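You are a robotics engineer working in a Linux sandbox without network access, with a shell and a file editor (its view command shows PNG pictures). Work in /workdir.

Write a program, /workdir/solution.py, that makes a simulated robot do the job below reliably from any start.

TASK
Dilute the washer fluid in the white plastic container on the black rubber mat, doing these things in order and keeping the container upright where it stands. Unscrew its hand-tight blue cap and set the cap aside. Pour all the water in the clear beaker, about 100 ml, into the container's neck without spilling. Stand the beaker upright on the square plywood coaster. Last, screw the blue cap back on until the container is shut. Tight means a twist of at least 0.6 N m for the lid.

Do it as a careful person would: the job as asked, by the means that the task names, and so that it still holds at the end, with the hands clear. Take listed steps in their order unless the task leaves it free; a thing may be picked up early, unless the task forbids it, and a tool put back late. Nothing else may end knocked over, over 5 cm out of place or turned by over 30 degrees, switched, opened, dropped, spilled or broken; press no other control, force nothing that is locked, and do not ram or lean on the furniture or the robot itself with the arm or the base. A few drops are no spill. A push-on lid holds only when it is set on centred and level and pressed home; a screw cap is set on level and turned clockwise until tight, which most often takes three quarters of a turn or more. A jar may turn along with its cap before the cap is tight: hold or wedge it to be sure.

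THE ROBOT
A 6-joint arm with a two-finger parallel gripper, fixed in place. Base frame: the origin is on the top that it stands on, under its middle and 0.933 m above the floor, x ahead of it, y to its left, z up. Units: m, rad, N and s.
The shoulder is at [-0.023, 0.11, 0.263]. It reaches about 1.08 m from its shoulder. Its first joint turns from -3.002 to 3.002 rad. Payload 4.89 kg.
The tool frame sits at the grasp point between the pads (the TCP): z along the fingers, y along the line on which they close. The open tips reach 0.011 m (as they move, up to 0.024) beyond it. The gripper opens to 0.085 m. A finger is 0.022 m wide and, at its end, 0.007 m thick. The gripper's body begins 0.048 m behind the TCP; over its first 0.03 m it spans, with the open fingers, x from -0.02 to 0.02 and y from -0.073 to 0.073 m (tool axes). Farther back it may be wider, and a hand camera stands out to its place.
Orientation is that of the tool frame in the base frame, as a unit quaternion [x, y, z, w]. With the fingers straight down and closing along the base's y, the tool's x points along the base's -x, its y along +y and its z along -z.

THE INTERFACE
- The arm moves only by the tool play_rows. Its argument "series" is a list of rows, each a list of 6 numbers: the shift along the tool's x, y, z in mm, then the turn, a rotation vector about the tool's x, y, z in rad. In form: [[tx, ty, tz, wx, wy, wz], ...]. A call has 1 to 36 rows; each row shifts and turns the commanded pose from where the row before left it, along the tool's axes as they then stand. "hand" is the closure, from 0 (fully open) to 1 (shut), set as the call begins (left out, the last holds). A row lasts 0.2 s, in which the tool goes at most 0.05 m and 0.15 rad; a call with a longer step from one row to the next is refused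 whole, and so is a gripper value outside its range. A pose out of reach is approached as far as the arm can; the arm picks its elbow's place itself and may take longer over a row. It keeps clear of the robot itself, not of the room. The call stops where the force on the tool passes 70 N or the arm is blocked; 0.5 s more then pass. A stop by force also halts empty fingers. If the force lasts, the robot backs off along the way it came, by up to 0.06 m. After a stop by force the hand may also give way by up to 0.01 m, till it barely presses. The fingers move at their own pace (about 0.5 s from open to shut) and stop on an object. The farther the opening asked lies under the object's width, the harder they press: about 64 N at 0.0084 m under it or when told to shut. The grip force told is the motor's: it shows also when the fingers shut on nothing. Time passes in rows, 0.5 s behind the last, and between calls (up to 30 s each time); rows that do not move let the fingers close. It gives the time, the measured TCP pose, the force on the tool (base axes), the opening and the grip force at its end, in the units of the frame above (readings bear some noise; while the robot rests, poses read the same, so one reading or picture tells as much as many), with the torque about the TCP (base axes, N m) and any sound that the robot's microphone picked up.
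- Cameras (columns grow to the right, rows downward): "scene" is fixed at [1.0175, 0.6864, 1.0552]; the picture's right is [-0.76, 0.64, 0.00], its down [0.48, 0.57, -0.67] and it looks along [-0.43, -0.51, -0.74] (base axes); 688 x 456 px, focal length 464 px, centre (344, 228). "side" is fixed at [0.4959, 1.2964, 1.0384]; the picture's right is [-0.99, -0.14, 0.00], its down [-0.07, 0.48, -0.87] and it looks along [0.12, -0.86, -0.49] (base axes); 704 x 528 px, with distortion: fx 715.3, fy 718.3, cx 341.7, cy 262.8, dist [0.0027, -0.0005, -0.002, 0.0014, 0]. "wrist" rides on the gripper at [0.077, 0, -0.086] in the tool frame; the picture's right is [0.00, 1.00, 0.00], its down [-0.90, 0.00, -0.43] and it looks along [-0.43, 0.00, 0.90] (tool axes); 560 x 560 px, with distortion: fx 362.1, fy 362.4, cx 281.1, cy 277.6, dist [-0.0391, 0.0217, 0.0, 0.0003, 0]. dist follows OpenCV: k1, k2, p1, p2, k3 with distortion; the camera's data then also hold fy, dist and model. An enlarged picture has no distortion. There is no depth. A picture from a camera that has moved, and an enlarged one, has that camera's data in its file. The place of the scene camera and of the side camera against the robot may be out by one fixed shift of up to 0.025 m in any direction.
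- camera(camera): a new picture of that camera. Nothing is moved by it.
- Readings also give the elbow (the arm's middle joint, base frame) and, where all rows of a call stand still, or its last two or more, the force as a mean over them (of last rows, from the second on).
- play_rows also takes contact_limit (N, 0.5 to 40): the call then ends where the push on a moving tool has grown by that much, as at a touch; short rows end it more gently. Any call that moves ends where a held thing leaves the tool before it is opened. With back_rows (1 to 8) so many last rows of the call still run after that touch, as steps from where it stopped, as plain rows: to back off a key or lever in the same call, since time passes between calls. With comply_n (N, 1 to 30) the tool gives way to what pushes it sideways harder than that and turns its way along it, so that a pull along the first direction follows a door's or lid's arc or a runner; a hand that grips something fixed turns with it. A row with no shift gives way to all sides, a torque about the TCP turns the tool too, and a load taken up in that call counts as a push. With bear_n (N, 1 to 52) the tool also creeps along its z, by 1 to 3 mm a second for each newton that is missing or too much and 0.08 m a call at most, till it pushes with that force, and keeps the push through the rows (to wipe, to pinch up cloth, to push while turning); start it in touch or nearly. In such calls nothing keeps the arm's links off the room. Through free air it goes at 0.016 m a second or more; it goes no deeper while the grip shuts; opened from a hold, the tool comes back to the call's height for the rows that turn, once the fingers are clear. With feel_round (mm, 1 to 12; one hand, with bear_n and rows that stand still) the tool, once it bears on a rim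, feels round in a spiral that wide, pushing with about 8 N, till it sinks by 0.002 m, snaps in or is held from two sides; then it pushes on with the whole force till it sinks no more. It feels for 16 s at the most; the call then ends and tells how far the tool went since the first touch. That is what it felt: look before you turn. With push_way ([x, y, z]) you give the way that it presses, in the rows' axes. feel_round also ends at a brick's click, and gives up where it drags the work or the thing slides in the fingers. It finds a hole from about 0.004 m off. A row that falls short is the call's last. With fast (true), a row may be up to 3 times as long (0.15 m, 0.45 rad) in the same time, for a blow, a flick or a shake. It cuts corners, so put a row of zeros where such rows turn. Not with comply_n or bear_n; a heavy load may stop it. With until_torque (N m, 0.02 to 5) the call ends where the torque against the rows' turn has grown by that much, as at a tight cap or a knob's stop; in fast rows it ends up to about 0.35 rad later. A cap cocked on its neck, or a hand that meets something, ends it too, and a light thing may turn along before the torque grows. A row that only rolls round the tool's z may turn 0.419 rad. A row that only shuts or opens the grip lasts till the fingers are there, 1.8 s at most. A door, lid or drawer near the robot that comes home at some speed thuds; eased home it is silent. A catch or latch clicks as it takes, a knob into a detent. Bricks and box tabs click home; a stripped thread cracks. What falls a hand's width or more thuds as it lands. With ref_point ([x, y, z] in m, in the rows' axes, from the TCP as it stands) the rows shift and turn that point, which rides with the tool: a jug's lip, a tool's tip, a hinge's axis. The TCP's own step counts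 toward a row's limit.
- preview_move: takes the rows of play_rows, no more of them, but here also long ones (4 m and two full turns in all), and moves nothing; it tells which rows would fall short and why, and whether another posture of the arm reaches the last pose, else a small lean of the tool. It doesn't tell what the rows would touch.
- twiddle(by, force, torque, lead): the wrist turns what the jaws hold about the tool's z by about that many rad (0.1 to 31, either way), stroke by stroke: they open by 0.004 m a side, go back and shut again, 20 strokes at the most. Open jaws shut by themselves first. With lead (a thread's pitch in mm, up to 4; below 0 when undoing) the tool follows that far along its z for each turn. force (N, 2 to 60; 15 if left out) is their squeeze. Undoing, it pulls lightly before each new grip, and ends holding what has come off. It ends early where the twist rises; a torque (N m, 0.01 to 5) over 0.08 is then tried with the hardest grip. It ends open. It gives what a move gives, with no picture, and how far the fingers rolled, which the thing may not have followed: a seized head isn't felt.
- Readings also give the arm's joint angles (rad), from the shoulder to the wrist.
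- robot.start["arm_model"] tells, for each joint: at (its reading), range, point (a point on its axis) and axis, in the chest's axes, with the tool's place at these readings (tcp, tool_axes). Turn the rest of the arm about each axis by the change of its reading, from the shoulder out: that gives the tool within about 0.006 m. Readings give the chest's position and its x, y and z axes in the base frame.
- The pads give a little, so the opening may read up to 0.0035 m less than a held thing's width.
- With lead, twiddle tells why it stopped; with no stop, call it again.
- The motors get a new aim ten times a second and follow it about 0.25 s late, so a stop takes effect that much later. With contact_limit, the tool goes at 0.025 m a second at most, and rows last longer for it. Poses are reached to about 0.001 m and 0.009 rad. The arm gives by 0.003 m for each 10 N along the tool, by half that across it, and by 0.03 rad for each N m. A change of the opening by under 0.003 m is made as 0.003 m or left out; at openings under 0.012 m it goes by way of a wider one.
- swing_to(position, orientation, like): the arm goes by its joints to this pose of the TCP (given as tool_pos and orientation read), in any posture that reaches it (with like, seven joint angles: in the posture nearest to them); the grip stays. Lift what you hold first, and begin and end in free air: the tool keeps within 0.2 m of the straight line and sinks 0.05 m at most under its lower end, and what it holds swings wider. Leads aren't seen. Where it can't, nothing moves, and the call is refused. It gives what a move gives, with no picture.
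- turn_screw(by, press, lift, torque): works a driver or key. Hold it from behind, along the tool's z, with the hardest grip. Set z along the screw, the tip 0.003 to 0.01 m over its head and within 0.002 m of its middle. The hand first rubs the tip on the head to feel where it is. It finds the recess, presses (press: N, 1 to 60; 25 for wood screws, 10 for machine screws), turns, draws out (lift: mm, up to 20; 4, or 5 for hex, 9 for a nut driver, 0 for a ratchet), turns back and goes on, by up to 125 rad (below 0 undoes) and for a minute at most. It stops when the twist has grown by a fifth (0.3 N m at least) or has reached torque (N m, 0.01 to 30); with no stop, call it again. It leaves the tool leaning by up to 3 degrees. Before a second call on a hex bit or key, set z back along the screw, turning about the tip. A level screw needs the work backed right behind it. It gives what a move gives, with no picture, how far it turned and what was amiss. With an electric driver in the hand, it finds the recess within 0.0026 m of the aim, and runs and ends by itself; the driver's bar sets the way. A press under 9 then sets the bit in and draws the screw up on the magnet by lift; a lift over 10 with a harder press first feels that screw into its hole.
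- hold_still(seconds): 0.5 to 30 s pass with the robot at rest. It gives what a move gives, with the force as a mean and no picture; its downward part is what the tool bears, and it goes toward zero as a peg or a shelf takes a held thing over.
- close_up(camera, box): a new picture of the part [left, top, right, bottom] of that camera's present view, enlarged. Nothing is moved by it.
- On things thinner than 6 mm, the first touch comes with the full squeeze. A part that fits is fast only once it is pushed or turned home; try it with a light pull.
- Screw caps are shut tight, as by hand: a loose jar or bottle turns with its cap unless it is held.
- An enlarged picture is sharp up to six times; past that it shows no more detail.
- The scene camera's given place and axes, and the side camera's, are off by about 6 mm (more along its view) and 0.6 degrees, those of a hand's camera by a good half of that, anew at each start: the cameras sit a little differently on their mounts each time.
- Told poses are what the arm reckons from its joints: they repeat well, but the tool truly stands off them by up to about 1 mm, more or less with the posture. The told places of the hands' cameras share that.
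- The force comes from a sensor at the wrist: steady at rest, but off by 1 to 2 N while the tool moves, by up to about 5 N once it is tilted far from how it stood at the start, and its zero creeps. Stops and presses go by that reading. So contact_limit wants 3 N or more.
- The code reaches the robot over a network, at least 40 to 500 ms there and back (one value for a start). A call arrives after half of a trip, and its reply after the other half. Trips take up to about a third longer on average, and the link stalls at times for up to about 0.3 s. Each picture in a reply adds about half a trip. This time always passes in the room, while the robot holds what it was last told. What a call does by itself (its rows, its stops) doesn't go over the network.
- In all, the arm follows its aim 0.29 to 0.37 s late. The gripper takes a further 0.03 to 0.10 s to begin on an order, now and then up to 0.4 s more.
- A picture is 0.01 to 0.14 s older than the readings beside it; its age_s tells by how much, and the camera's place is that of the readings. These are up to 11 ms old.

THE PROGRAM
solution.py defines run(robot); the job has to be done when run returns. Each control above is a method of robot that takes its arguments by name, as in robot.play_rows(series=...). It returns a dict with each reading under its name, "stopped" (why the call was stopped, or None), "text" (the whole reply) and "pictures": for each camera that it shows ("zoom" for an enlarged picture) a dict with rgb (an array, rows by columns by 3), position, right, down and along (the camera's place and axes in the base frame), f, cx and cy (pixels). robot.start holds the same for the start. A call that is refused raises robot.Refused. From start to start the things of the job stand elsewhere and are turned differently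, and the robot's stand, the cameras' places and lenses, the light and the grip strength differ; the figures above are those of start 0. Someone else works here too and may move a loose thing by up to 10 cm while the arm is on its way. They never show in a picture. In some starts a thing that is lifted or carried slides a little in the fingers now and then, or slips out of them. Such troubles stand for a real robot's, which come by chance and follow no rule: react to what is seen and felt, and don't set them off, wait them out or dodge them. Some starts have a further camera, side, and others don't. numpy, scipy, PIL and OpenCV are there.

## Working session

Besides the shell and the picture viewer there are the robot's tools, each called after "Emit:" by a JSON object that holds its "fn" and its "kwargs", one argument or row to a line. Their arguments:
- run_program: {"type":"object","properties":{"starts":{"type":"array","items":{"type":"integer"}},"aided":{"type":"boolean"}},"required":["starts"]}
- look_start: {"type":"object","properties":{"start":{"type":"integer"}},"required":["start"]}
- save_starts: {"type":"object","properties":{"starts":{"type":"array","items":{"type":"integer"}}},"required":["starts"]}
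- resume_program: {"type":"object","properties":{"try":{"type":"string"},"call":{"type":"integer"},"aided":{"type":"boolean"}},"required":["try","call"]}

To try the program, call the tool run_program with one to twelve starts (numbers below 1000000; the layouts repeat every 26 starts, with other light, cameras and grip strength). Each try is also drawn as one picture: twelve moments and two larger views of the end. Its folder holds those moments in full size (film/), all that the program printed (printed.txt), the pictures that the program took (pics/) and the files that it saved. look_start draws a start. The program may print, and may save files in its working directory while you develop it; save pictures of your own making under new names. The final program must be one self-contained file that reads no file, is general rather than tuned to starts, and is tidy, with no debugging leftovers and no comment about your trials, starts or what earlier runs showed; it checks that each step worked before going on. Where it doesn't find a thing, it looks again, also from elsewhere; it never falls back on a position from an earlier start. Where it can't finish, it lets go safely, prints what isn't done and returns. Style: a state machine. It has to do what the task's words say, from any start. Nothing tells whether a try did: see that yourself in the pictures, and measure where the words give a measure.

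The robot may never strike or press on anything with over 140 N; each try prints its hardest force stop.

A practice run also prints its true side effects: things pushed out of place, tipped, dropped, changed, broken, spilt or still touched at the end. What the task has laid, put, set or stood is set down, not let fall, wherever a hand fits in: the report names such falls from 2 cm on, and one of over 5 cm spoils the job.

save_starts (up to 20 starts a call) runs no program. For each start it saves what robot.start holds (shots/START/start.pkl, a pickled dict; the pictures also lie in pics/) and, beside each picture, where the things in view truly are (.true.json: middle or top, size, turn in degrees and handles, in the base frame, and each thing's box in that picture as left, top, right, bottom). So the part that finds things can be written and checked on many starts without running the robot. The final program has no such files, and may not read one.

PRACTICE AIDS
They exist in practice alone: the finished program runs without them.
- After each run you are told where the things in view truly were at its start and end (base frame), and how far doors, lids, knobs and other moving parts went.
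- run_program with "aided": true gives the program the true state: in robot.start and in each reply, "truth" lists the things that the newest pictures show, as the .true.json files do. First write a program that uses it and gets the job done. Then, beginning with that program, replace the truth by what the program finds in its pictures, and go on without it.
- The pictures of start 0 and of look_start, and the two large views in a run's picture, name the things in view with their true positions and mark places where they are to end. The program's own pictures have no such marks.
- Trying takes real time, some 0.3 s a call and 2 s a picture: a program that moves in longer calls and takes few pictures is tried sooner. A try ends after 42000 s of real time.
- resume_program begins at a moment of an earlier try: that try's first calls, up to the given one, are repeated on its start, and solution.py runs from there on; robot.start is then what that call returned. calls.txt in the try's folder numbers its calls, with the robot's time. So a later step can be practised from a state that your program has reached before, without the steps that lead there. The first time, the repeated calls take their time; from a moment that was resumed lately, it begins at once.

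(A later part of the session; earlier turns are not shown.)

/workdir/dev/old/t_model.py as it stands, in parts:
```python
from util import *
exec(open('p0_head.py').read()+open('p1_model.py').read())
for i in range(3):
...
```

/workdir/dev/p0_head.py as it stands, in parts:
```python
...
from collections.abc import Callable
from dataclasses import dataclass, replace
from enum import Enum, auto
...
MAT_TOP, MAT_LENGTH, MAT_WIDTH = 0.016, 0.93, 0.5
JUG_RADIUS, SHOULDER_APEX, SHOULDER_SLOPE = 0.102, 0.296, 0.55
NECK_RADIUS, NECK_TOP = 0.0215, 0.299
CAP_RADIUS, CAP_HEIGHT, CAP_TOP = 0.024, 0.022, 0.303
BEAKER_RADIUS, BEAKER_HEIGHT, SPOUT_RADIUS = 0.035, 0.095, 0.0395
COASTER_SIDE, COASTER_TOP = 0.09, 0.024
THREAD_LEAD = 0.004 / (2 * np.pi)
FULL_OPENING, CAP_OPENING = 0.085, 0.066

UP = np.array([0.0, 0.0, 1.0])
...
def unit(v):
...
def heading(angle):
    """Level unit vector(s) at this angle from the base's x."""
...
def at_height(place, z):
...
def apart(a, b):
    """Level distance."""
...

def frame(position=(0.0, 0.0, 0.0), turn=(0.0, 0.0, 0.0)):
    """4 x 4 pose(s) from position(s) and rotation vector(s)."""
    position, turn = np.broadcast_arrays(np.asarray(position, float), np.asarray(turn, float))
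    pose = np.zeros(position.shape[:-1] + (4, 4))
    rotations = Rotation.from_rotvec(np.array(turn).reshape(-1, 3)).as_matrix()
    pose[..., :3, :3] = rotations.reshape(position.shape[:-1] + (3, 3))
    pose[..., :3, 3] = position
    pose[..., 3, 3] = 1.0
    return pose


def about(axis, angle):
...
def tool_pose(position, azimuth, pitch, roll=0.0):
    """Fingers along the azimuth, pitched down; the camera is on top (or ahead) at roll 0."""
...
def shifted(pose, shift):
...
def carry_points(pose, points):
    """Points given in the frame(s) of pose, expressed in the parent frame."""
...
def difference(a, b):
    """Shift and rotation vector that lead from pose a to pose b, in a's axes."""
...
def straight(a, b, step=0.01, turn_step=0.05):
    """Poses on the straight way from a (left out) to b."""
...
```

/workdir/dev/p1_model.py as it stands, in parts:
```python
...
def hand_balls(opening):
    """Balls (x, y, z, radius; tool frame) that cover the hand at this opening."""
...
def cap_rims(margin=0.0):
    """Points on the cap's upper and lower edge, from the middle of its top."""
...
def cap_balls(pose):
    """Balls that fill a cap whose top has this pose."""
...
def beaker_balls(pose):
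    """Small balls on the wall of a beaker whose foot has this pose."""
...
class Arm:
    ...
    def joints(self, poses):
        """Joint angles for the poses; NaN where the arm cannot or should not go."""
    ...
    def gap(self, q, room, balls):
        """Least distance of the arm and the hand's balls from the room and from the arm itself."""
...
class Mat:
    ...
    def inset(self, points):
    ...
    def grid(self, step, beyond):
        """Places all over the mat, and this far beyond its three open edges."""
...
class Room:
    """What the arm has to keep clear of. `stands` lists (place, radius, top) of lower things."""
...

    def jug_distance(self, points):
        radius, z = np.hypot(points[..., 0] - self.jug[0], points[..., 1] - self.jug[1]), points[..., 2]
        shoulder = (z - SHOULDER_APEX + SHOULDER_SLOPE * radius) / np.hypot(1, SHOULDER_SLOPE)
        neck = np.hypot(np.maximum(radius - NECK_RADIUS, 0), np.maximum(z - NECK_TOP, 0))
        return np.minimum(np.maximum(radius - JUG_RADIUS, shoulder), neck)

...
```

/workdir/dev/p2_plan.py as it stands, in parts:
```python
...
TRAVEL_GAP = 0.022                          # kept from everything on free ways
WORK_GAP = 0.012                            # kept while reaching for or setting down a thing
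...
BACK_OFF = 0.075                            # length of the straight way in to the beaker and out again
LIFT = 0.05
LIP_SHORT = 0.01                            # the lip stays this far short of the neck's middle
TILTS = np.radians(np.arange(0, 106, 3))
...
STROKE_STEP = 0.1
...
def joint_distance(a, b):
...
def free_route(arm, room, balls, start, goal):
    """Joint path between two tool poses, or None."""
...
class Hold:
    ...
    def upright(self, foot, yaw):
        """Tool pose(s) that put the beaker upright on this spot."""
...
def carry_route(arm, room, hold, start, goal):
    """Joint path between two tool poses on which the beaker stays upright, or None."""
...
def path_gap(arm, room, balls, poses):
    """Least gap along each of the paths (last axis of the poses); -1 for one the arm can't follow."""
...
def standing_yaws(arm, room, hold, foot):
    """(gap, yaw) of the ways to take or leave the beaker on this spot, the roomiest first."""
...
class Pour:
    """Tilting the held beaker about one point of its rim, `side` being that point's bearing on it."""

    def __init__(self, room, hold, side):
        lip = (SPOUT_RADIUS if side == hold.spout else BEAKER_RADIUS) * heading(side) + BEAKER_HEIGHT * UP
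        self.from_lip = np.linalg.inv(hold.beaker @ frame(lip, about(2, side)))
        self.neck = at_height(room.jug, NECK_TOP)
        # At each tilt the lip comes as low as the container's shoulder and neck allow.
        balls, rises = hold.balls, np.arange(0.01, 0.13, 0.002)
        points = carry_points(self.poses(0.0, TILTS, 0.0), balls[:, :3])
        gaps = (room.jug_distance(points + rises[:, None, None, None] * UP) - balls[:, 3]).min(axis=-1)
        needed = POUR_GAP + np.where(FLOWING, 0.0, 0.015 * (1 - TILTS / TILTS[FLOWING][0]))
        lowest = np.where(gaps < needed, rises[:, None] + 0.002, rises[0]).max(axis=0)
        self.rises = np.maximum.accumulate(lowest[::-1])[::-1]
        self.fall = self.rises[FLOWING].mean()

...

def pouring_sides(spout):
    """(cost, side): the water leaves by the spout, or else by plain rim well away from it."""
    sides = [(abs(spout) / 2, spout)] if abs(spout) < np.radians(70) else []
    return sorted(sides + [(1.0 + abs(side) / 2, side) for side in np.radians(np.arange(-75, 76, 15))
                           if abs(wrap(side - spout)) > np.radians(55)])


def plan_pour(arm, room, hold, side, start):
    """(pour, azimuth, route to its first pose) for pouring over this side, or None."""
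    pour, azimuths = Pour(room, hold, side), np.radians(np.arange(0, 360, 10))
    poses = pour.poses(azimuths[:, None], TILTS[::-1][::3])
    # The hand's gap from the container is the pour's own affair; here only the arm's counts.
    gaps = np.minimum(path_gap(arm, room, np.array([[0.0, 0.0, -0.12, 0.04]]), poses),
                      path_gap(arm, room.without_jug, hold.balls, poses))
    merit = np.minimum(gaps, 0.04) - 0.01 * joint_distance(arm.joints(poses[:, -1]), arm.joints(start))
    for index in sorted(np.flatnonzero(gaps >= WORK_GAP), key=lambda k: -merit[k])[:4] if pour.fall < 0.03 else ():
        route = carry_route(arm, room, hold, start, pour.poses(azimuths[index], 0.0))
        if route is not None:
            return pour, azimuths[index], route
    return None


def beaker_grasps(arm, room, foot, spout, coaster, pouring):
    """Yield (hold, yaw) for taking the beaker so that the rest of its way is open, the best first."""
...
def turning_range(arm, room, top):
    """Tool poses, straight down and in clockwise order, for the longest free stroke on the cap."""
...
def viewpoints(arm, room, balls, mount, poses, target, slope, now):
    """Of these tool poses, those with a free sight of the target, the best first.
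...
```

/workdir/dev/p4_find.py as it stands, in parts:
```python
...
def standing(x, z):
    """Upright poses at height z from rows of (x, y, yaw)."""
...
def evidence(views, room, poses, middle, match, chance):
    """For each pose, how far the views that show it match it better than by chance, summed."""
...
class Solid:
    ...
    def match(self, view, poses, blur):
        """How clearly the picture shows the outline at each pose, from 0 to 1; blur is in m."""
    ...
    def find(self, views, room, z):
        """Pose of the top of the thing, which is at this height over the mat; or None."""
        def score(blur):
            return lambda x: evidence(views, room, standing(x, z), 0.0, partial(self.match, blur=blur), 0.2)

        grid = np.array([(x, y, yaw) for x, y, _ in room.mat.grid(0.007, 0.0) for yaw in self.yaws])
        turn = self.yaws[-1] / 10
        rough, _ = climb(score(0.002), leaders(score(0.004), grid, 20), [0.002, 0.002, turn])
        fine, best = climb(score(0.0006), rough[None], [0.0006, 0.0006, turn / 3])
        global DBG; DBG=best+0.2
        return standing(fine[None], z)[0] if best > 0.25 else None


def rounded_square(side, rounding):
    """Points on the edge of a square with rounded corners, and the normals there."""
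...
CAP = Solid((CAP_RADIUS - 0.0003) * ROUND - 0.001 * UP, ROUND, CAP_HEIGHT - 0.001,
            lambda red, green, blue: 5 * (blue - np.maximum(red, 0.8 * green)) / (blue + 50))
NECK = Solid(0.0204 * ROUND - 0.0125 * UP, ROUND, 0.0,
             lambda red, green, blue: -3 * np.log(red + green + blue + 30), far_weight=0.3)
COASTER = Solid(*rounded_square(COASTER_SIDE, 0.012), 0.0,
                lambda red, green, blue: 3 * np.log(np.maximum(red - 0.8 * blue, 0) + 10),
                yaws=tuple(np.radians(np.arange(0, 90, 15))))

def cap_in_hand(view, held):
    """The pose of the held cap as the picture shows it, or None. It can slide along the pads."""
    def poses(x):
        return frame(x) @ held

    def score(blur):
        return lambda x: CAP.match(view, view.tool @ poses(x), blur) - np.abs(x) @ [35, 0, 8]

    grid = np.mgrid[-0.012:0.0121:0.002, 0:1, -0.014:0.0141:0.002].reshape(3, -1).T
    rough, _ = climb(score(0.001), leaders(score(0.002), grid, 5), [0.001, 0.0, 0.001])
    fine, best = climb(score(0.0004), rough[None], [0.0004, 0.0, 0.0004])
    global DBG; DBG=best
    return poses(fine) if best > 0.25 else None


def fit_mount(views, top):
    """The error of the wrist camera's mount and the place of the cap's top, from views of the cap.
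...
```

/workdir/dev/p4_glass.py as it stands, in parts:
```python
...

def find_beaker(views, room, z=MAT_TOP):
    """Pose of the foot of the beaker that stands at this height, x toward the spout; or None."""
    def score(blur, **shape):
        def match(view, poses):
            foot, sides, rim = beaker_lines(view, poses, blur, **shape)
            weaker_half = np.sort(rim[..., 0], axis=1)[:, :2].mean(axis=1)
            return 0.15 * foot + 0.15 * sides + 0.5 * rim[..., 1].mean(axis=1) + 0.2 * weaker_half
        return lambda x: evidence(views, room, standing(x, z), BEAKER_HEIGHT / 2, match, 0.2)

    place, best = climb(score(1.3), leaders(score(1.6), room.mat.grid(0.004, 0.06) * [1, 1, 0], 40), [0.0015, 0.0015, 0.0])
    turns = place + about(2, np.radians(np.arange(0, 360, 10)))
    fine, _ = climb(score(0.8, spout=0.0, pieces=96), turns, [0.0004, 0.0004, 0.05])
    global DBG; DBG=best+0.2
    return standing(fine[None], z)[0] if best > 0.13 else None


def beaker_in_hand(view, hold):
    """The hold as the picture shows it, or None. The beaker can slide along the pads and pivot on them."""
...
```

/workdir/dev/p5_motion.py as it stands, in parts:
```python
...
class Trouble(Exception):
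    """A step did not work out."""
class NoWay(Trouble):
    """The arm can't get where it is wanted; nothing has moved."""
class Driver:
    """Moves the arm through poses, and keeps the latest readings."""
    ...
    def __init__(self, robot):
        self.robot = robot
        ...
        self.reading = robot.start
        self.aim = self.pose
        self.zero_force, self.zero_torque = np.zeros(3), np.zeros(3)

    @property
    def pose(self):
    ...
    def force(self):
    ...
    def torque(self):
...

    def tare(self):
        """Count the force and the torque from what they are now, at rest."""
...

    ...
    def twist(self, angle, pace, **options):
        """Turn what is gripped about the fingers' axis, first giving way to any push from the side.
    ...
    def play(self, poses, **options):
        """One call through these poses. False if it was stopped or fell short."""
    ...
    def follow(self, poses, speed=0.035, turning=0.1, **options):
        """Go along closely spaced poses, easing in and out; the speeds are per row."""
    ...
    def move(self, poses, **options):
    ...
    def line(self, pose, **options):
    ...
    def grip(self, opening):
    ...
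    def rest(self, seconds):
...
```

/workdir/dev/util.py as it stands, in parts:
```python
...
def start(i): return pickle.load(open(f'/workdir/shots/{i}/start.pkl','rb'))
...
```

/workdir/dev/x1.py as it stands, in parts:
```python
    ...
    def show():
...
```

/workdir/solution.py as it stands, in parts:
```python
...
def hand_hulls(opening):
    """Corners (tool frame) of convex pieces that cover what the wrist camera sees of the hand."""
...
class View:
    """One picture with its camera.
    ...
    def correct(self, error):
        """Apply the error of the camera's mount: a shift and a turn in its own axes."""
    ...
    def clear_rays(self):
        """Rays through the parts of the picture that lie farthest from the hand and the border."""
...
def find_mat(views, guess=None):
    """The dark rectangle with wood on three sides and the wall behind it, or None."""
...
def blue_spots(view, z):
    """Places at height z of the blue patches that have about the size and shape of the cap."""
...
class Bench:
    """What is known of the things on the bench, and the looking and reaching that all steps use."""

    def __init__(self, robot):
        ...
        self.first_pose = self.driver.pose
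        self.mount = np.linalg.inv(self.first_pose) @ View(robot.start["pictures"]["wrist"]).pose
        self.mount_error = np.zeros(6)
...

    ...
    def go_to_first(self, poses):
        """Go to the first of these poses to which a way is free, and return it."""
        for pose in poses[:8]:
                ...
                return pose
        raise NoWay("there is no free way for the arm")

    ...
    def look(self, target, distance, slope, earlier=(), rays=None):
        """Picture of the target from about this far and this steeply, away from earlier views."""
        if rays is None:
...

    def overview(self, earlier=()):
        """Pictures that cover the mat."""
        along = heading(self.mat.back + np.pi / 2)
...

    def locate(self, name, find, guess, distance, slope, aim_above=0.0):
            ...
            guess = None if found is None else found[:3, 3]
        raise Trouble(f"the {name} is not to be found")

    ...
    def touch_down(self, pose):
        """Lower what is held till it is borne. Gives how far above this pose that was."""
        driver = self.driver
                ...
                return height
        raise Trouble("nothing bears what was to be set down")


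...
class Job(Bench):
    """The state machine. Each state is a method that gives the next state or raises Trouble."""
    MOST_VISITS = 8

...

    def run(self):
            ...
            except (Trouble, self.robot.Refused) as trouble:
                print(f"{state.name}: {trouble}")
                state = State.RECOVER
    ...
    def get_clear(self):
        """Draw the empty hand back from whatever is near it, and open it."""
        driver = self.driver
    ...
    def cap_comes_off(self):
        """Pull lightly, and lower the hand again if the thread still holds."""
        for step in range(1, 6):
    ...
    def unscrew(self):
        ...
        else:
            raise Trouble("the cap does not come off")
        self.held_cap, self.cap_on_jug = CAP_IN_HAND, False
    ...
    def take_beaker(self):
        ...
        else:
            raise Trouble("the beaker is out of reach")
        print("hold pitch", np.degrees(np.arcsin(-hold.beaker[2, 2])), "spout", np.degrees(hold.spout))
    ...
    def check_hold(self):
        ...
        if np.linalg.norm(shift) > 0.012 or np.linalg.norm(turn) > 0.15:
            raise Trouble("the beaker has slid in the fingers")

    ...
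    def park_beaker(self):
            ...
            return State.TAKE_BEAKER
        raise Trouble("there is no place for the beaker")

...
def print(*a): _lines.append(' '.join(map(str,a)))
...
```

```bash
cd /workdir/dev && cp p6_job.py old/p6_job_v2.py && cp p7_states.py old/p7_states_v2.py && cat > p6_job.py <<'EOF'


# ------------------------------------------------------------------------------------- the job

GRIP_ABOVE_CAP = 0.003                      # the TCP stands this far over the top of a gripped cap
CAP_IN_HAND = frame([0, 0, GRIP_ABOVE_CAP], about(0, np.pi))
LOOSE_CAP_TOP, LYING_CAP_TOP = CAP_TOP + 0.003, MAT_TOP + CAP_HEIGHT
OVER_CAP = 0.05
HOLD_DOWN = 22                              # keeps the container from turning along with a tight cap
TIGHT_TORQUE = 0.95
LEAST_THREAD, MOST_THREAD = 2.5, 4 * np.pi  # a cap that runs true is snug somewhere between these turns
SAFE_TILT, FLOW_START, POUR_END = np.radians(47), np.radians(56), TILTS[-1]
LEAST_WATER = 0.5                           # weight that a pour takes off the hand


class Bench:
    """What is known of the things on the bench, and the looking and reaching that all steps use."""

    def __init__(self, robot):
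        self.robot = robot
        self.driver = Driver(robot)
        self.arm = self.driver.arm
        self.first_pose = self.driver.pose
        self.mount = np.linalg.inv(self.first_pose) @ View(robot.start["pictures"]["wrist"]).pose
        self.mount_error = np.zeros(6)
        self.mat, self.wall_doubt = None, 0.04
        self.jug = self.beaker = self.coaster = None    # where they stand, if known and not held
        self.spout = 0.0                                # bearing of the standing beaker's spout
        self.cap = None                                 # the top of the cap while it lies aside
        self.hold = self.grasp = None                   # the beaker in the hand: now, and as it was taken
        self.holds_cap = False
        self.misses = 0

    @property
    def room(self):
        stands = [(self.beaker, SPOUT_RADIUS, COASTER_TOP + BEAKER_HEIGHT),
                  (self.coaster, COASTER_SIDE / np.sqrt(2), COASTER_TOP),
                  (self.cap, CAP_RADIUS, LYING_CAP_TOP)]
        return Room(self.mat, self.jug, tuple(s for s in stands if s[0] is not None), self.wall_doubt)

    @property
    def balls(self):
        if self.hold is not None:
            return self.hold.balls
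        hand = hand_balls(self.driver.width)
        return np.vstack([hand, cap_balls(CAP_IN_HAND)]) if self.holds_cap else hand

    @property
    def hulls(self):
        hulls = hand_hulls(self.driver.width)
        if self.hold is not None:
            hulls.append(beaker_balls(self.hold.beaker)[:, :3])
        if self.holds_cap:
            hulls.append(carry_points(CAP_IN_HAND, cap_rims(0.003)))
        return hulls

    # Looking

    def picture(self, hulls=None):
        self.driver.rest(0.5)
        picture = self.robot.camera(camera="wrist")["pictures"]["wrist"]
        return View(picture, self.driver.pose, hulls or self.hulls).correct(self.mount_error)

    def look(self, target, distance, slope, earlier=(), rays=None):
        """Picture of the target from about this far and this steeply, away from earlier views."""
        if rays is None:
            rays = View(self.robot.start["pictures"]["wrist"], self.first_pose, self.hulls).clear_rays()
        if self.hold is not None:
            turns = self.hold.upright(np.zeros(3), np.radians(np.arange(0, 360, 10)))
        else:
            azimuth, pitch, roll = np.radians(np.mgrid[0:360:30, 50:91:20, 0:360:30]).reshape(3, -1)
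            turns, rays = tool_pose(np.zeros(3), azimuth, pitch, roll), rays[len(rays) // 2:][:1]
        turns[:, :3, 3] = target
        sights = carry_points(self.mount, np.vstack([rays * distance * scale for scale in (1.0, 1.2)]))
        poses = (turns[:, None] @ frame(-sights)).reshape(-1, 4, 4)
        for view in earlier:
            poses = poses[np.linalg.norm((poses @ self.mount)[:, :3, 3] - view.position, axis=-1) > 0.4 * distance]
        # While the beaker stands somewhere, the hand stays above its height: it may have been moved.
        room = self.room if self.hold is not None else replace(self.room, floor=MAT_TOP + BEAKER_HEIGHT)
        self.go_to_first(viewpoints(self.arm, room, self.balls, self.mount, poses, target,
                                    np.radians(slope), self.driver.aim))
        return self.picture()

    def overview(self, earlier=()):
        """Pictures that cover the mat."""
        along = heading(self.mat.back + np.pi / 2)
        targets = [self.mat.middle + share * MAT_LENGTH * along for share in (-0.3, 0.0, 0.3)]
        if apart(targets[0], self.driver.aim[:3, 3]) > apart(targets[-1], self.driver.aim[:3, 3]):
            targets.reverse()
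        views = []
        for target in targets:
            with suppress(NoWay):
                views.append(self.look(target, 0.48, 65, earlier))
        return views

    def locate(self, name, find, guess, distance, slope, aim_above=0.0):
        """Pose of a thing and the close view that shows it. Where it isn't at the guess, the mat is searched."""
        close, wide = [], []
        for _ in range(8):
            if guess is None:
                wide = self.overview(wide)
                found = find(wide)
            else:
                close.append(self.look(guess + aim_above * UP, distance, slope, close[-2:]))
                found = find(close[-1:])
                if found is not None and apart(found[:3, 3], guess) < 0.04:
                    return found, close[-1]
                if found is None and len(close) == 1:
                    continue
            guess = None if found is None else found[:3, 3]
        raise Trouble(f"the {name} is not to be found")

    def finder(self, solid, z):
        return lambda views: solid.find(views, self.room, z)

    def beaker_in(self, views):
        return find_beaker(views, self.room, self.coaster)

    def locate_beaker(self):
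        """Find the beaker in two views together, which the small spout needs."""
        first, view = self.locate("beaker", self.beaker_in, self.beaker, 0.26, 65, BEAKER_HEIGHT / 2)
        self.beaker = first[:3, 3]
        found = self.beaker_in([view, self.look(self.beaker + BEAKER_HEIGHT / 2 * UP, 0.26, 65, [view])])
        found = first if found is None else found
        self.beaker, self.spout = found[:3, 3], np.arctan2(found[1, 0], found[0, 0])

    def locate_coaster(self):
        found, _ = self.locate("coaster", self.finder(COASTER, COASTER_TOP), self.coaster, 0.3, 75)
        # With the beaker in the hand the view is a slanting one, and less exact.
        self.coaster = settled(self.coaster, found[:3, 3], 0.0 if self.hold is None else 0.01)

    def locate_jug(self, find):
        found, _ = self.locate("container's top", find, at_height(self.jug, NECK_TOP), 0.2, 60)
        self.jug = settled(self.jug, found[:3, 3], 0.004)

    def locate_cap(self):
        self.cap = self.locate("cap", self.finder(CAP, LYING_CAP_TOP), self.cap, 0.25, 70)[0][:3, 3]

    def still_there(self, found, place):
        """Whether a last look, from where the hand hides much, confirms the place of a thing.

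        A miss counts against it, unless it comes again after the thing was looked for anew.
        """
        self.misses = self.misses + 1 if found is None else 0
        return self.misses % 2 == 0 if found is None else apart(found[:3, 3], place) < 0.012

    def see_hold(self):
        """Note how the beaker sits in the fingers by now."""
        self.check_grip(2 * BEAKER_RADIUS)
        hold = beaker_in_hand(self.picture(hand_hulls(self.driver.width)[:1]), self.grasp)
        if hold is None:
            raise Trouble("the beaker is not to be seen in the fingers")
        self.hold = hold

    def check_hold(self):
        self.see_hold()
        shift, turn = difference(self.grasp.beaker, self.hold.beaker)
        if abs(shift[2]) > 0.012 or np.linalg.norm(shift) > 0.018 or np.linalg.norm(turn) > 0.18:
            raise Trouble("the beaker has slid in the fingers")

    def check_grip(self, width):
        if not self.driver.grips(width):
            raise Trouble("the fingers do not hold what they should")

    # Reaching

    def way_to(self, pose):
        if self.hold is not None:
            return carry_route(self.arm, self.room, self.hold, self.driver.aim, pose)
        return free_route(self.arm, self.room, self.balls, self.driver.aim, pose)

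    def travel(self, route):
        self.driver.route(route, **({} if self.hold is None else {"speed": 0.025, "turning": 0.08}))

    def go_to_first(self, poses):
        """Go to the first of these poses to which a way is free, and return it."""
        for pose in poses[:8]:
            route = self.way_to(pose)
            if route is not None:
                self.travel(route)
                return pose
        raise NoWay("there is no free way for the arm")

    def rise_clear(self):
        """Lift what is held straight off whatever it is near."""
        if self.arm.gap(self.driver.joints[None], self.room, self.balls)[0] < TRAVEL_GAP:
            self.driver.line(shifted(self.driver.aim, LIFT * UP), speed=0.008)

    def get_clear(self):
        """Draw the empty hand back from whatever is near it, and open it."""
        driver = self.driver
        is_shut = driver.width < 0.02
        if not is_shut:
            driver.grip(FULL_OPENING)
        back, up = driver.aim @ frame([0, 0, -BACK_OFF]), shifted(driver.aim, BACK_OFF * UP)
        room = replace(self.room.without_jug, stands=(), floor=-1.0)
        for pose in (up, back) if is_shut else (back, up):
            way = straight(driver.aim, pose)
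            if path_gap(self.arm, room, self.balls, way[None])[0] > 0:
                driver.follow(way, speed=0.01, contact_limit=10)
                break
        driver.grip(FULL_OPENING)

    def free_spots(self):
        """Places on the mat well away from every thing; open, near ones that are easy to reach come first."""
        spots = self.mat.grid(0.04, -0.07)
        space = np.min([apart(spots, self.jug) - JUG_RADIUS]
                       + [apart(spots, place) - radius for place, radius, _ in self.room.stands], axis=0)
        merit = (np.minimum(space, 0.22) - 0.2 * np.abs(apart(spots, self.arm.shoulder) - 0.6)
                 - 0.1 * apart(spots, self.driver.aim[:3, 3]) + np.minimum(self.mat.inset(spots), 0.12))
        return spots[[k for k in np.argsort(-merit) if space[k] > 0.08]]

    def touch_down(self, pose):
        """Lower what is held till it is borne. Gives how far above this pose that was."""
        driver, width = self.driver, self.driver.width
        driver.tare()
        for _ in range(4):
            if driver.follow(straight(driver.aim, shifted(pose, -0.02 * UP)), speed=0.003, contact_limit=4):
                break
            self.check_grip(width)
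            height = driver.pose[2, 3] - pose[2, 3]
            driver.follow([shifted(driver.aim, -0.0017 * UP)])
            driver.rest(0.5)
            if driver.force[2] > 2.0 or np.linalg.norm(driver.force) > 6.0:
                return height
        raise Trouble("nothing bears what was to be set down")

    # Handling the beaker

    def carry_over(self, foot):
        """Bring the beaker over this spot, and give the pose in which it stands there."""
        yaws = np.array([yaw for _, yaw in standing_yaws(self.arm, self.room, self.hold, foot)])
        return self.go_to_first(self.hold.upright(foot + LIFT * UP, yaws)) @ self.hold.beaker

    def put_beaker(self, above, z):
        """Stand the beaker down from this pose of its foot, on ground at height z, and let go."""
        driver, foot = self.driver, at_height(above[:3, 3], z)
        pose = self.hold.upright(foot, np.arctan2(above[1, 0], above[0, 0]))
        driver.line(shifted(pose, min(above[2, 3] - z, LIFT / 2) * UP), speed=0.006, turning=0.04)
        self.touch_down(pose)
        driver.grip(FULL_OPENING)
        self.beaker, self.hold = foot, None
        driver.line(driver.aim @ frame([0, 0, -BACK_OFF]), speed=0.01)

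    def tip(self, pour, azimuth):
        """Tilt the beaker over the neck till it is past level, and right it again whatever happens."""
        driver = self.driver
        try:
            driver.move(pour.poses(azimuth, np.linspace(0, SAFE_TILT, 25)[1:]), speed=0.01, turning=0.05)
            self.check_hold()
            fitted = Pour(self.room, self.hold, pour.side)
            if fitted.gaps(self.arm, np.array([azimuth]))[0] < WORK_GAP / 3:
                raise Trouble("there is no room to pour as the beaker sits now")
            pour = fitted
            driver.move(pour.poses(azimuth, np.linspace(SAFE_TILT, FLOW_START, 5)), speed=0.01, turning=0.05)
            # One even sweep: a stream that starts and stops dribbles down the glass.
            if not driver.play(pour.poses(azimuth, np.linspace(FLOW_START, POUR_END, driver.MOST_ROWS + 1)[1:])):
                raise Trouble("the pour was cut short")
            driver.rest(2.0)
        finally:
            if driver.grips(2 * BEAKER_RADIUS):
                tilt = np.arccos(np.clip((driver.aim @ pour.hold.beaker)[2, 2], -1, 1))
                driver.move(pour.poses(azimuth, np.linspace(tilt, 0, 50)[1:]), speed=0.01, turning=0.08)
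        driver.rest(2.0)

    # Handling the cap

    def cap_poses(self, top, room):
        """Tool poses that hold the cap's top on this place, with room above them, the best first."""
        poses = frame(top, about(2, np.radians(np.arange(0, 360, 15)))) @ np.linalg.inv(CAP_IN_HAND)
        ways = frame(about(2, np.array([0.0, OVER_CAP]))) @ poses[:, None]
        gaps = path_gap(self.arm, replace(room, floor=-1.0), hand_balls(CAP_OPENING), ways)
        cost = joint_distance(self.arm.joints(poses), self.driver.joints) + 20 * np.maximum(0.05 - gaps, 0.0)
        return poses[[k for k in np.argsort(cost) if gaps[k] >= WORK_GAP]]

    def go_over(self, poses):
        """Go to stand over the first of these poses to which a way is free, and return that one."""
        return shifted(self.go_to_first(shifted(poses, OVER_CAP * UP)), -OVER_CAP * UP)

    def reach_cap(self, poses, tolerance):
        """Bring the open fingers round the cap from above, after a last look at it."""
        pose = self.go_over(poses)
        top = (pose @ CAP_IN_HAND)[:3, 3]
        found = CAP.find([self.picture()], self.room, top[2])
        if found is None or apart(found[:3, 3], top) > 0.015:
            raise Trouble("the cap is not under the hand")
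        pose = shifted(pose, settled(top, found[:3, 3], tolerance) - top)
        self.driver.line(shifted(pose, 0.7 * OVER_CAP * UP), speed=0.008)
        self.driver.line(pose, speed=0.008, contact_limit=6)

    def reach_cap_on_jug(self, z, end):
        """Bring the fingers round the cap at this end of the widest stroke, and give the stroke's angle."""
        stroke = turning_range(self.arm, self.room, at_height(self.jug, z + GRIP_ABOVE_CAP))
        if stroke is None:
            raise NoWay("the hand has no room to turn the cap")
        self.reach_cap(stroke[[end]], 0.003)
        return STROKE_STEP * (len(stroke) - 1)

    def grip_cap(self):
        self.driver.tare()
        self.driver.grip(0.0)
        self.check_grip(2 * CAP_RADIUS)

    def cap_comes_off(self):
        """Pull lightly, and lower the hand again if the thread still holds."""
        for step in range(1, 6):
            self.driver.nudge(-0.0015)
            if self.driver.force[2] < -5.0:
                self.driver.nudge(0.0015 * step)
                return False
        return True

    def let_go_of_cap(self):
        self.driver.grip(CAP_OPENING)
        self.holds_cap = False
        self.driver.line(shifted(self.driver.aim, OVER_CAP * UP), speed=0.01)
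EOF
cat > p7_states.py <<'EOF'


class State(Enum):
    SURVEY = auto()
    CALIBRATE = auto()
    FIND_THINGS = auto()
    UNSCREW = auto()
    SET_CAP_ASIDE = auto()
    TAKE_BEAKER = auto()
    POUR = auto()
    STAND_BEAKER = auto()
    CHECK_BEAKER = auto()
    FETCH_CAP = auto()
    SET_CAP_ON = auto()
    SCREW_DOWN = auto()
    TIGHTEN = auto()
    RECOVER = auto()
    PARK_BEAKER = auto()
    FIND_CAP = auto()
    GIVE_UP = auto()
    DONE = auto()


class Job(Bench):
    """The state machine. Each state is a method that gives the next state or raises Trouble."""
    MOST_VISITS = 10

    def __init__(self, robot):
        super().__init__(robot)
        self.views = []                     # of the whole mat, once the camera's mount is known
        self.taken_from = None              # where the held beaker stood
        self.screwed = None                 # how far the cap was turned since it was set on the neck
        self.cap_on_jug = True
        self.loosened = self.poured = self.stood = self.shut = False

    def run(self):
        state, visits = State.SURVEY, Counter()
        while state is not State.DONE:
            visits[state] += 1
            if visits[state] > self.MOST_VISITS or self.driver.knocks > 1:
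                state = State.GIVE_UP
            try:
                state = getattr(self, state.name.lower())()
            except (Trouble, self.robot.Refused) as trouble:
                print(f"{state.name}: {trouble}")
                state = State.DONE if state is State.GIVE_UP else State.RECOVER
        steps = (("loosening the cap", self.loosened), ("pouring the water in", self.poured),
                 ("standing the beaker on the coaster", self.stood), ("screwing the cap tight", self.shut))
        left = [step for step, done in steps if not done]
        print(f"Not done: {', '.join(left)}." if left else "The job is done.")

    def next_step(self):
        """The state that goes on from what is done, for an empty hand."""
        if self.cap_on_jug:
            if self.screwed is None:
                return State.UNSCREW
            return State.DONE if self.shut else State.SCREW_DOWN
        if self.stood:
            return State.FETCH_CAP
        return State.CHECK_BEAKER if self.poured else State.TAKE_BEAKER

    # Getting to know the bench

    def survey(self):
        """Find the mat and the cap from afar; turn the hand's camera to other sides till they show."""
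        pictures = self.robot.start["pictures"]
        views = [View(pictures["wrist"], self.first_pose, self.hulls), View(pictures["scene"])]
        for turn in (1.2, -1.2, -1.2, 1.2):
            mat = find_mat(views)
            spots = [spot for view in views for spot in blue_spots(view, CAP_TOP - 0.008)
                     if mat is not None and mat.inset(spot) > 0]
            if spots:
                self.mat, self.jug = mat, max(spots, key=lambda spot: np.sum(apart(np.array(spots), spot) < 0.06))
                return State.CALIBRATE
            self.driver.roll(turn)
            views += [self.picture(), View(self.robot.camera(camera="scene")["pictures"]["scene"])]
        raise Trouble("the mat with the container is not to be found")

    def calibrate(self):
        """See the cap from many sides, which tells both its place and how the camera really sits."""
        self.jug = self.locate("cap", self.finder(CAP, CAP_TOP), at_height(self.jug, CAP_TOP), 0.3, 70)[0][:3, 3]
        wide = self.overview()
        self.mat, self.wall_doubt = find_mat(wide, self.mat) or self.mat, 0.012
        views = []
        for ray in unit(np.array([[-0.5, -0.5, 1.0], [0.5, -0.5, 1.0]])):
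            views.append(self.look(self.jug, 0.33, 65, views, ray[None]))
        stroke = turning_range(self.arm, self.room, self.jug + OVER_CAP * UP)
        for pose in () if stroke is None else stroke[[0, len(stroke) // 2, -1]]:
            self.go_to_first([pose])
            views.append(self.picture())
        fit = fit_mount(views + wide, self.jug)
        if fit is None:
            raise Trouble("the views of the cap do not agree")
        self.mount_error, self.jug = fit
        self.views = [view.correct(self.mount_error) for view in wide]
        self.mat, self.wall_doubt = find_mat(self.views, self.mat) or self.mat, -0.005
        return State.FIND_THINGS

    def find_things(self):
        found = self.beaker_in(self.views), COASTER.find(self.views, self.room, COASTER_TOP)
        beaker, coaster = (None if pose is None else pose[:3, 3] for pose in found)
        self.beaker = self.locate("beaker", self.beaker_in, beaker, 0.26, 65, BEAKER_HEIGHT / 2)[0][:3, 3]
        self.coaster = self.locate("coaster", self.finder(COASTER, COASTER_TOP), coaster, 0.3, 75)[0][:3, 3]
        return State.UNSCREW

    # The steps of the job

    def unscrew(self):
        driver = self.driver
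        span = self.reach_cap_on_jug(CAP_TOP, -1)
        for _ in range(int(MOST_THREAD / span) + 1):
            self.grip_cap()
            turned = 0.0 if self.loosened else driver.twist(-0.55, 0.025, bear_n=HOLD_DOWN)
            if abs(driver.torque[2]) > 0.6:
                raise Trouble("the cap does not loosen")
            self.loosened, halted = True, False
            while turned > 0.1 - span and not halted:
                step = driver.twist(max(-0.8, -span - turned), 0.08, bear_n=2, until_torque=0.5)
                turned, halted = turned + step, driver.reading["stopped"] or step > -0.05
            if self.cap_comes_off():
                self.holds_cap, self.cap_on_jug, self.screwed = True, False, None
                return State.SET_CAP_ASIDE
            driver.grip(CAP_OPENING)
            driver.roll(-turned)
        raise Trouble("the cap does not come off")

    def set_cap_aside(self):
        self.rise_clear()
        for spot in self.free_spots():
            with suppress(NoWay):
                pose = self.go_over(self.cap_poses(at_height(spot, LYING_CAP_TOP), self.room))
                break
        else:
            raise NoWay("there is no place for the cap")
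        self.check_grip(2 * CAP_RADIUS)
        self.touch_down(pose)
        self.cap = at_height(spot, LYING_CAP_TOP)
        self.let_go_of_cap()
        self.driver.grip(FULL_OPENING)
        if CAP.find([self.picture()], self.room, LYING_CAP_TOP) is None:
            return State.FIND_CAP
        return self.next_step()

    def take_beaker(self):
        driver = self.driver
        self.locate_beaker()
        foot, room = self.beaker, self.room
        grasps = beaker_grasps(self.arm, room.without(foot), foot, self.spout, self.coaster, not self.poured)
        for hold, yaw in itertools.islice(grasps, 12):
            with suppress(NoWay):
                self.go_to_first([hold.upright(foot, yaw) @ frame([0, 0, -BACK_OFF])])
                break
        else:
            raise NoWay("the beaker is out of reach")
        found = self.beaker_in([self.picture()])
        if not self.still_there(found, foot):
            self.beaker = foot if found is None else found[:3, 3]
            return State.TAKE_BEAKER
        driver.line(hold.upright(foot, yaw), speed=0.01, contact_limit=5)
        driver.grip(0.0)
        self.check_grip(2 * BEAKER_RADIUS)
        self.hold = self.grasp = hold
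        self.taken_from, self.beaker = foot, None
        driver.line(shifted(driver.aim, LIFT * UP), speed=0.01)
        self.check_hold()
        return State.STAND_BEAKER if self.poured else State.POUR

    def pour(self):
        self.locate_jug(self.finder(NECK, NECK_TOP))
        self.check_hold()
        plans = (plan_pour(self.arm, self.room, self.hold, side, self.driver.aim)
                 for _, side in pouring_sides(self.hold.spout))
        plan = next(filter(None, plans), None)
        if plan is None:
            raise NoWay("the beaker can't be poured as it is held")
        pour, azimuth, route = plan
        self.travel(route)
        self.driver.tare()
        # The wrist weighs the water only roughly; a beaker tipped past level twice is empty all the same.
        for _ in range(2):
            self.tip(pour, azimuth)
            if self.driver.force[2] > LEAST_WATER:
                break
        self.poured = True
        return State.STAND_BEAKER

    def stand_beaker(self):
        self.locate_coaster()
        self.see_hold()
        above = self.carry_over(self.coaster)
        found = COASTER.find([self.picture()], self.room, COASTER_TOP)
        if not self.still_there(found, self.coaster):
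            return State.STAND_BEAKER
        self.see_hold()
        self.put_beaker(above, COASTER_TOP)
        return State.CHECK_BEAKER

    def check_beaker(self):
        found, view = self.locate("beaker", self.beaker_in, self.beaker, 0.26, 65, BEAKER_HEIGHT / 2)
        self.beaker, coaster = found[:3, 3], COASTER.find([view], self.room, COASTER_TOP)
        if coaster is not None:
            self.coaster = settled(self.coaster, coaster[:3, 3], 0.015)
        self.stood = apart(self.beaker, self.coaster) < 0.015
        return State.FETCH_CAP if self.stood else State.TAKE_BEAKER

    def fetch_cap(self):
        self.locate_cap()
        self.reach_cap(self.cap_poses(self.cap, self.room.without(self.cap)), 0.0)
        self.grip_cap()
        self.holds_cap, self.cap = True, None
        self.driver.line(shifted(self.driver.aim, OVER_CAP * UP), speed=0.01)
        self.check_grip(2 * CAP_RADIUS)
        return State.SET_CAP_ON

    def set_cap_on(self):
        driver = self.driver
        self.locate_jug(self.finder(NECK, NECK_TOP))
        seat = self.go_over(self.cap_poses(at_height(self.jug, LOOSE_CAP_TOP), self.room.without_jug))
        self.check_grip(2 * CAP_RADIUS)
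        slide = cap_slide(self.picture(hand_hulls(driver.width)), CAP_IN_HAND)
        if slide is None:
            raise Trouble("the cap does not sit level in the fingers")
        seat = seat @ frame(-slide * (np.abs(slide) > 0.003))
        driver.line(shifted(seat, 0.6 * OVER_CAP * UP), speed=0.008)
        if self.touch_down(seat) > 0.007:
            driver.steps([[0] * 6] * 3, bear_n=10, feel_round=5)
        if driver.pose[2, 3] - seat[2, 3] > 0.007 or not driver.grips(2 * CAP_RADIUS):
            raise Trouble("the cap does not go onto the neck")
        self.cap_on_jug, self.screwed = True, 0.0
        self.let_go_of_cap()
        return State.SCREW_DOWN

    def screw_down(self):
        """Turn the cap, stroke by stroke, till it is snug."""
        driver = self.driver
        span, snug = self.reach_cap_on_jug(LOOSE_CAP_TOP, 0), False
        while not snug and self.screwed < MOST_THREAD:
            self.grip_cap()
            turned = 0.0
            while turned < span - 0.1 and not snug:
                step = driver.twist(min(0.8, span - turned), 0.06, bear_n=8, until_torque=0.3)
                turned, self.screwed = turned + step, self.screwed + step
                snug = driver.reading["stopped"] or driver.torque[2] > 0.2 or step < 0.05
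            driver.twist(0.0, 0.02, bear_n=2)
            driver.grip(CAP_OPENING)
            driver.roll(-turned)
        if not snug or self.screwed < LEAST_THREAD:
            self.screwed = None
            raise Trouble("the cap does not run true on its thread")
        return State.TIGHTEN

    def tighten(self):
        driver = self.driver
        self.grip_cap()
        for _ in range(12):
            driver.twist(0.06, 0.02, bear_n=HOLD_DOWN)
            if driver.torque[2] > TIGHT_TORQUE:
                break
        self.shut = driver.torque[2] > 0.8 * TIGHT_TORQUE
        driver.twist(0.0, 0.02, bear_n=2)
        if not self.shut:
            raise Trouble("the cap does not get tight")
        self.let_go_of_cap()
        self.get_clear()
        return State.DONE

    # After a step that went wrong

    def take_stock(self):
        """Note a thing that has left the fingers: it will be looked for under the hand first."""
        driver = self.driver
        driver.rest(1.0)
        if self.hold is not None and not driver.grips(2 * BEAKER_RADIUS):
            self.beaker, self.hold = at_height((driver.pose @ self.hold.beaker)[:3, 3], MAT_TOP), None
        if self.holds_cap and not driver.grips(2 * CAP_RADIUS):
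            self.cap, self.holds_cap = at_height(driver.pose[:3, 3], LYING_CAP_TOP), False

    def recover(self):
        self.take_stock()
        if self.hold is not None:
            return State.PARK_BEAKER
        if self.holds_cap:
            return State.SET_CAP_ASIDE
        if self.mat is None:
            return State.SURVEY
        self.get_clear()
        if self.coaster is None:
            return State.FIND_THINGS if self.views else State.CALIBRATE
        return State.FIND_CAP

    def park_beaker(self):
        """Stand the beaker down, to take it anew: straight back if it has only just been lifted."""
        above = self.driver.aim @ self.hold.beaker
        if apart(above[:3, 3], self.taken_from) < 0.03 and above[2, 3] < self.taken_from[2] + 1.5 * LIFT:
            self.put_beaker(above, self.taken_from[2])
            return self.next_step()
        self.rise_clear()
        for spot in self.free_spots()[:30]:
            with suppress(NoWay):
                self.put_beaker(self.carry_over(spot), MAT_TOP)
                return self.next_step()
        raise NoWay("there is no place for the beaker")

    def find_cap(self):
        """See whether the cap is on the neck, and else where it lies."""
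        def top_of_jug(views):
            cap = CAP.find(views, self.room, CAP_TOP)
            self.cap_on_jug = cap is not None
            return cap if self.cap_on_jug else NECK.find(views, self.room, NECK_TOP)

        self.locate_jug(top_of_jug)
        if self.cap_on_jug:
            self.cap = None
        else:
            self.screwed = None
            self.locate_cap()
        return self.next_step()

    def give_up(self):
        self.take_stock()
        if self.hold is not None:
            self.park_beaker()
        elif self.holds_cap:
            self.set_cap_aside()
        elif self.mat is not None:
            self.get_clear()
        return State.DONE


def run(robot):
    Job(robot).run()
EOF
python - <<'EOF'
def sub(f,a,b,n=1):
    s=open(f).read(); assert s.count(a)>=1,(f,a); open(f,'w').write(s.replace(a,b) if n==0 else s.replace(a,b,n))
sub('p0_head.py','from dataclasses','from contextlib import suppress\nfrom dataclasses')
sub('p0_head.py','THREAD_LEAD = 0.004 / (2 * np.pi)\n','')
sub('p0_head.py','''def frame(''','''def settled(known, seen, tolerance):
    """The known place, unless the one just seen shows that the thing has been moved."""
    return known if apart(known, seen) < tolerance else seen


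def frame(''')
sub('p1_model.py','''    def jug_distance''','''    def without(self, place):
        return replace(self, stands=tuple(stand for stand in self.stands if apart(stand[0], place) > 0))

    def jug_distance''')
sub('p2_plan.py','LIP_SHORT = 0.01 ','LIP_SHORT = 0.007')
sub('p2_plan.py','''    def __init__(self, room, hold, side):
''','''    def __init__(self, room, hold, side):
        self.room, self.hold, self.side = room, hold, side
''')
sub('p2_plan.py','''

def pouring_sides''','''
    def gaps(self, arm, azimuths):
        """Room that the arm has in pouring toward each azimuth. The rises keep the hand off the container."""
        poses = self.poses(azimuths[:, None], TILTS[::-1][::3])
        return np.minimum(path_gap(arm, self.room, np.array([[0.0, 0.0, -0.12, 0.04]]), poses),
                          path_gap(arm, self.room.without_jug, self.hold.balls, poses))


def pouring_sides''')
sub('p2_plan.py','''    poses = pour.poses(azimuths[:, None], TILTS[::-1][::3])
    # The hand's gap from the container is the pour's own affair; here only the arm's counts.
    gaps = np.minimum(path_gap(arm, room, np.array([[0.0, 0.0, -0.12, 0.04]]), poses),
                      path_gap(arm, room.without_jug, hold.balls, poses))
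    merit = np.minimum(gaps, 0.04) - 0.01 * joint_distance(arm.joints(poses[:, -1]), arm.joints(start))
    for index in sorted(np.flatnonzero(gaps >= WORK_GAP), key=lambda k: -merit[k])[:4] if pour.fall < 0.03 else ():
        route = carry_route(arm, room, hold, start, pour.poses(azimuths[index], 0.0))
''','''    if pour.fall > 0.03:
        return None
    gaps, firsts = pour.gaps(arm, azimuths), pour.poses(azimuths, 0.0)
    merit = np.minimum(gaps, 0.04) - 0.01 * joint_distance(arm.joints(firsts), arm.joints(start))
    for index in sorted(np.flatnonzero(gaps >= WORK_GAP), key=lambda k: -merit[k])[:4]:
        route = carry_route(arm, room, hold, start, firsts[index])
''')
sub('p2_plan.py',"TILTS[::-1][::3]","TILTS[[*range(0, len(TILTS), 3), -1]]")
sub('p4_find.py',"if best > 0.25 else None\n\n\ndef rounded","if best > 0.28 else None\n\n\ndef rounded")
sub('p4_find.py','''def cap_in_hand(view, held):
    """The pose of the held cap as the picture shows it, or None. It can slide along the pads."""
    def poses(x):
        return frame(x) @ held

    def score(blur):
        return lambda x: CAP.match(view, view.tool @ poses(x), blur)''','''def cap_slide(view, held):
    """How far the cap has slid along the pads (tool frame) from its pose `held`, or None."""
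    def score(blur):
        return lambda x: CAP.match(view, view.tool @ frame(x) @ held, blur)''')
sub('p4_find.py',"return poses(fine) if best > 0.25 else None","return fine if best > 0.2 else None")
sub('p4_glass.py','''def find_beaker(views, room, z=MAT_TOP):
    """Pose of the foot of the beaker that stands at this height, x toward the spout; or None."""
''','''def find_beaker(views, room, coaster):
    """Pose of the foot of the beaker, x toward the spout, on the mat or on the coaster; or None."""
    def feet(x):
        on_coaster = coaster is not None and apart(x, coaster) < COASTER_SIDE / 2
        return standing(x, np.where(on_coaster, COASTER_TOP, MAT_TOP))

''')
sub('p4_glass.py',"evidence(views, room, standing(x, z), BEAKER_HEIGHT / 2, match, 0.2)","evidence(views, room, feet(x), BEAKER_HEIGHT / 2, match, 0.2)")
sub('p4_glass.py',"return standing(fine[None], z)[0] if","return feet(fine[None])[0] if")
sub('p5_motion.py','''        self.zero_force, self.zero_torque = np.zeros(3), np.zeros(3)
''','''        self.zero_force, self.zero_torque = np.zeros(3), np.zeros(3)
        self.knocks = 0                     # calls that the robot stopped at its force limit
''')
sub('p5_motion.py','''    def tare(self):''','''    def grips(self, width):
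        return abs(self.width - width) < 0.005

    def tare(self):''')
sub('p5_motion.py','''        self.aim = self.pose

    def nudge''','''        self.aim = self.pose
        self.knocks += "passed its limit" in (self.reading["stopped"] or "")

    def nudge''')
EOF
cat > mk.sh <<'EOF'
#!/bin/bash
# no argument: the final file; with extras: a development build
cd /workdir/dev
if [ $# = 0 ]; then cat p[0-9]_*.py | grep -v "global DBG" > ../solution.py; else cat p[0-9]_*.py "$@" > ../solution.py; fi
EOF
./mk.sh; python -m pyflakes ../solution.py 2>&1 | head; wc ../solution.py
```

```text
python3.13: No module named pyflakes
 1747  9555 81833 ../solution.py
```

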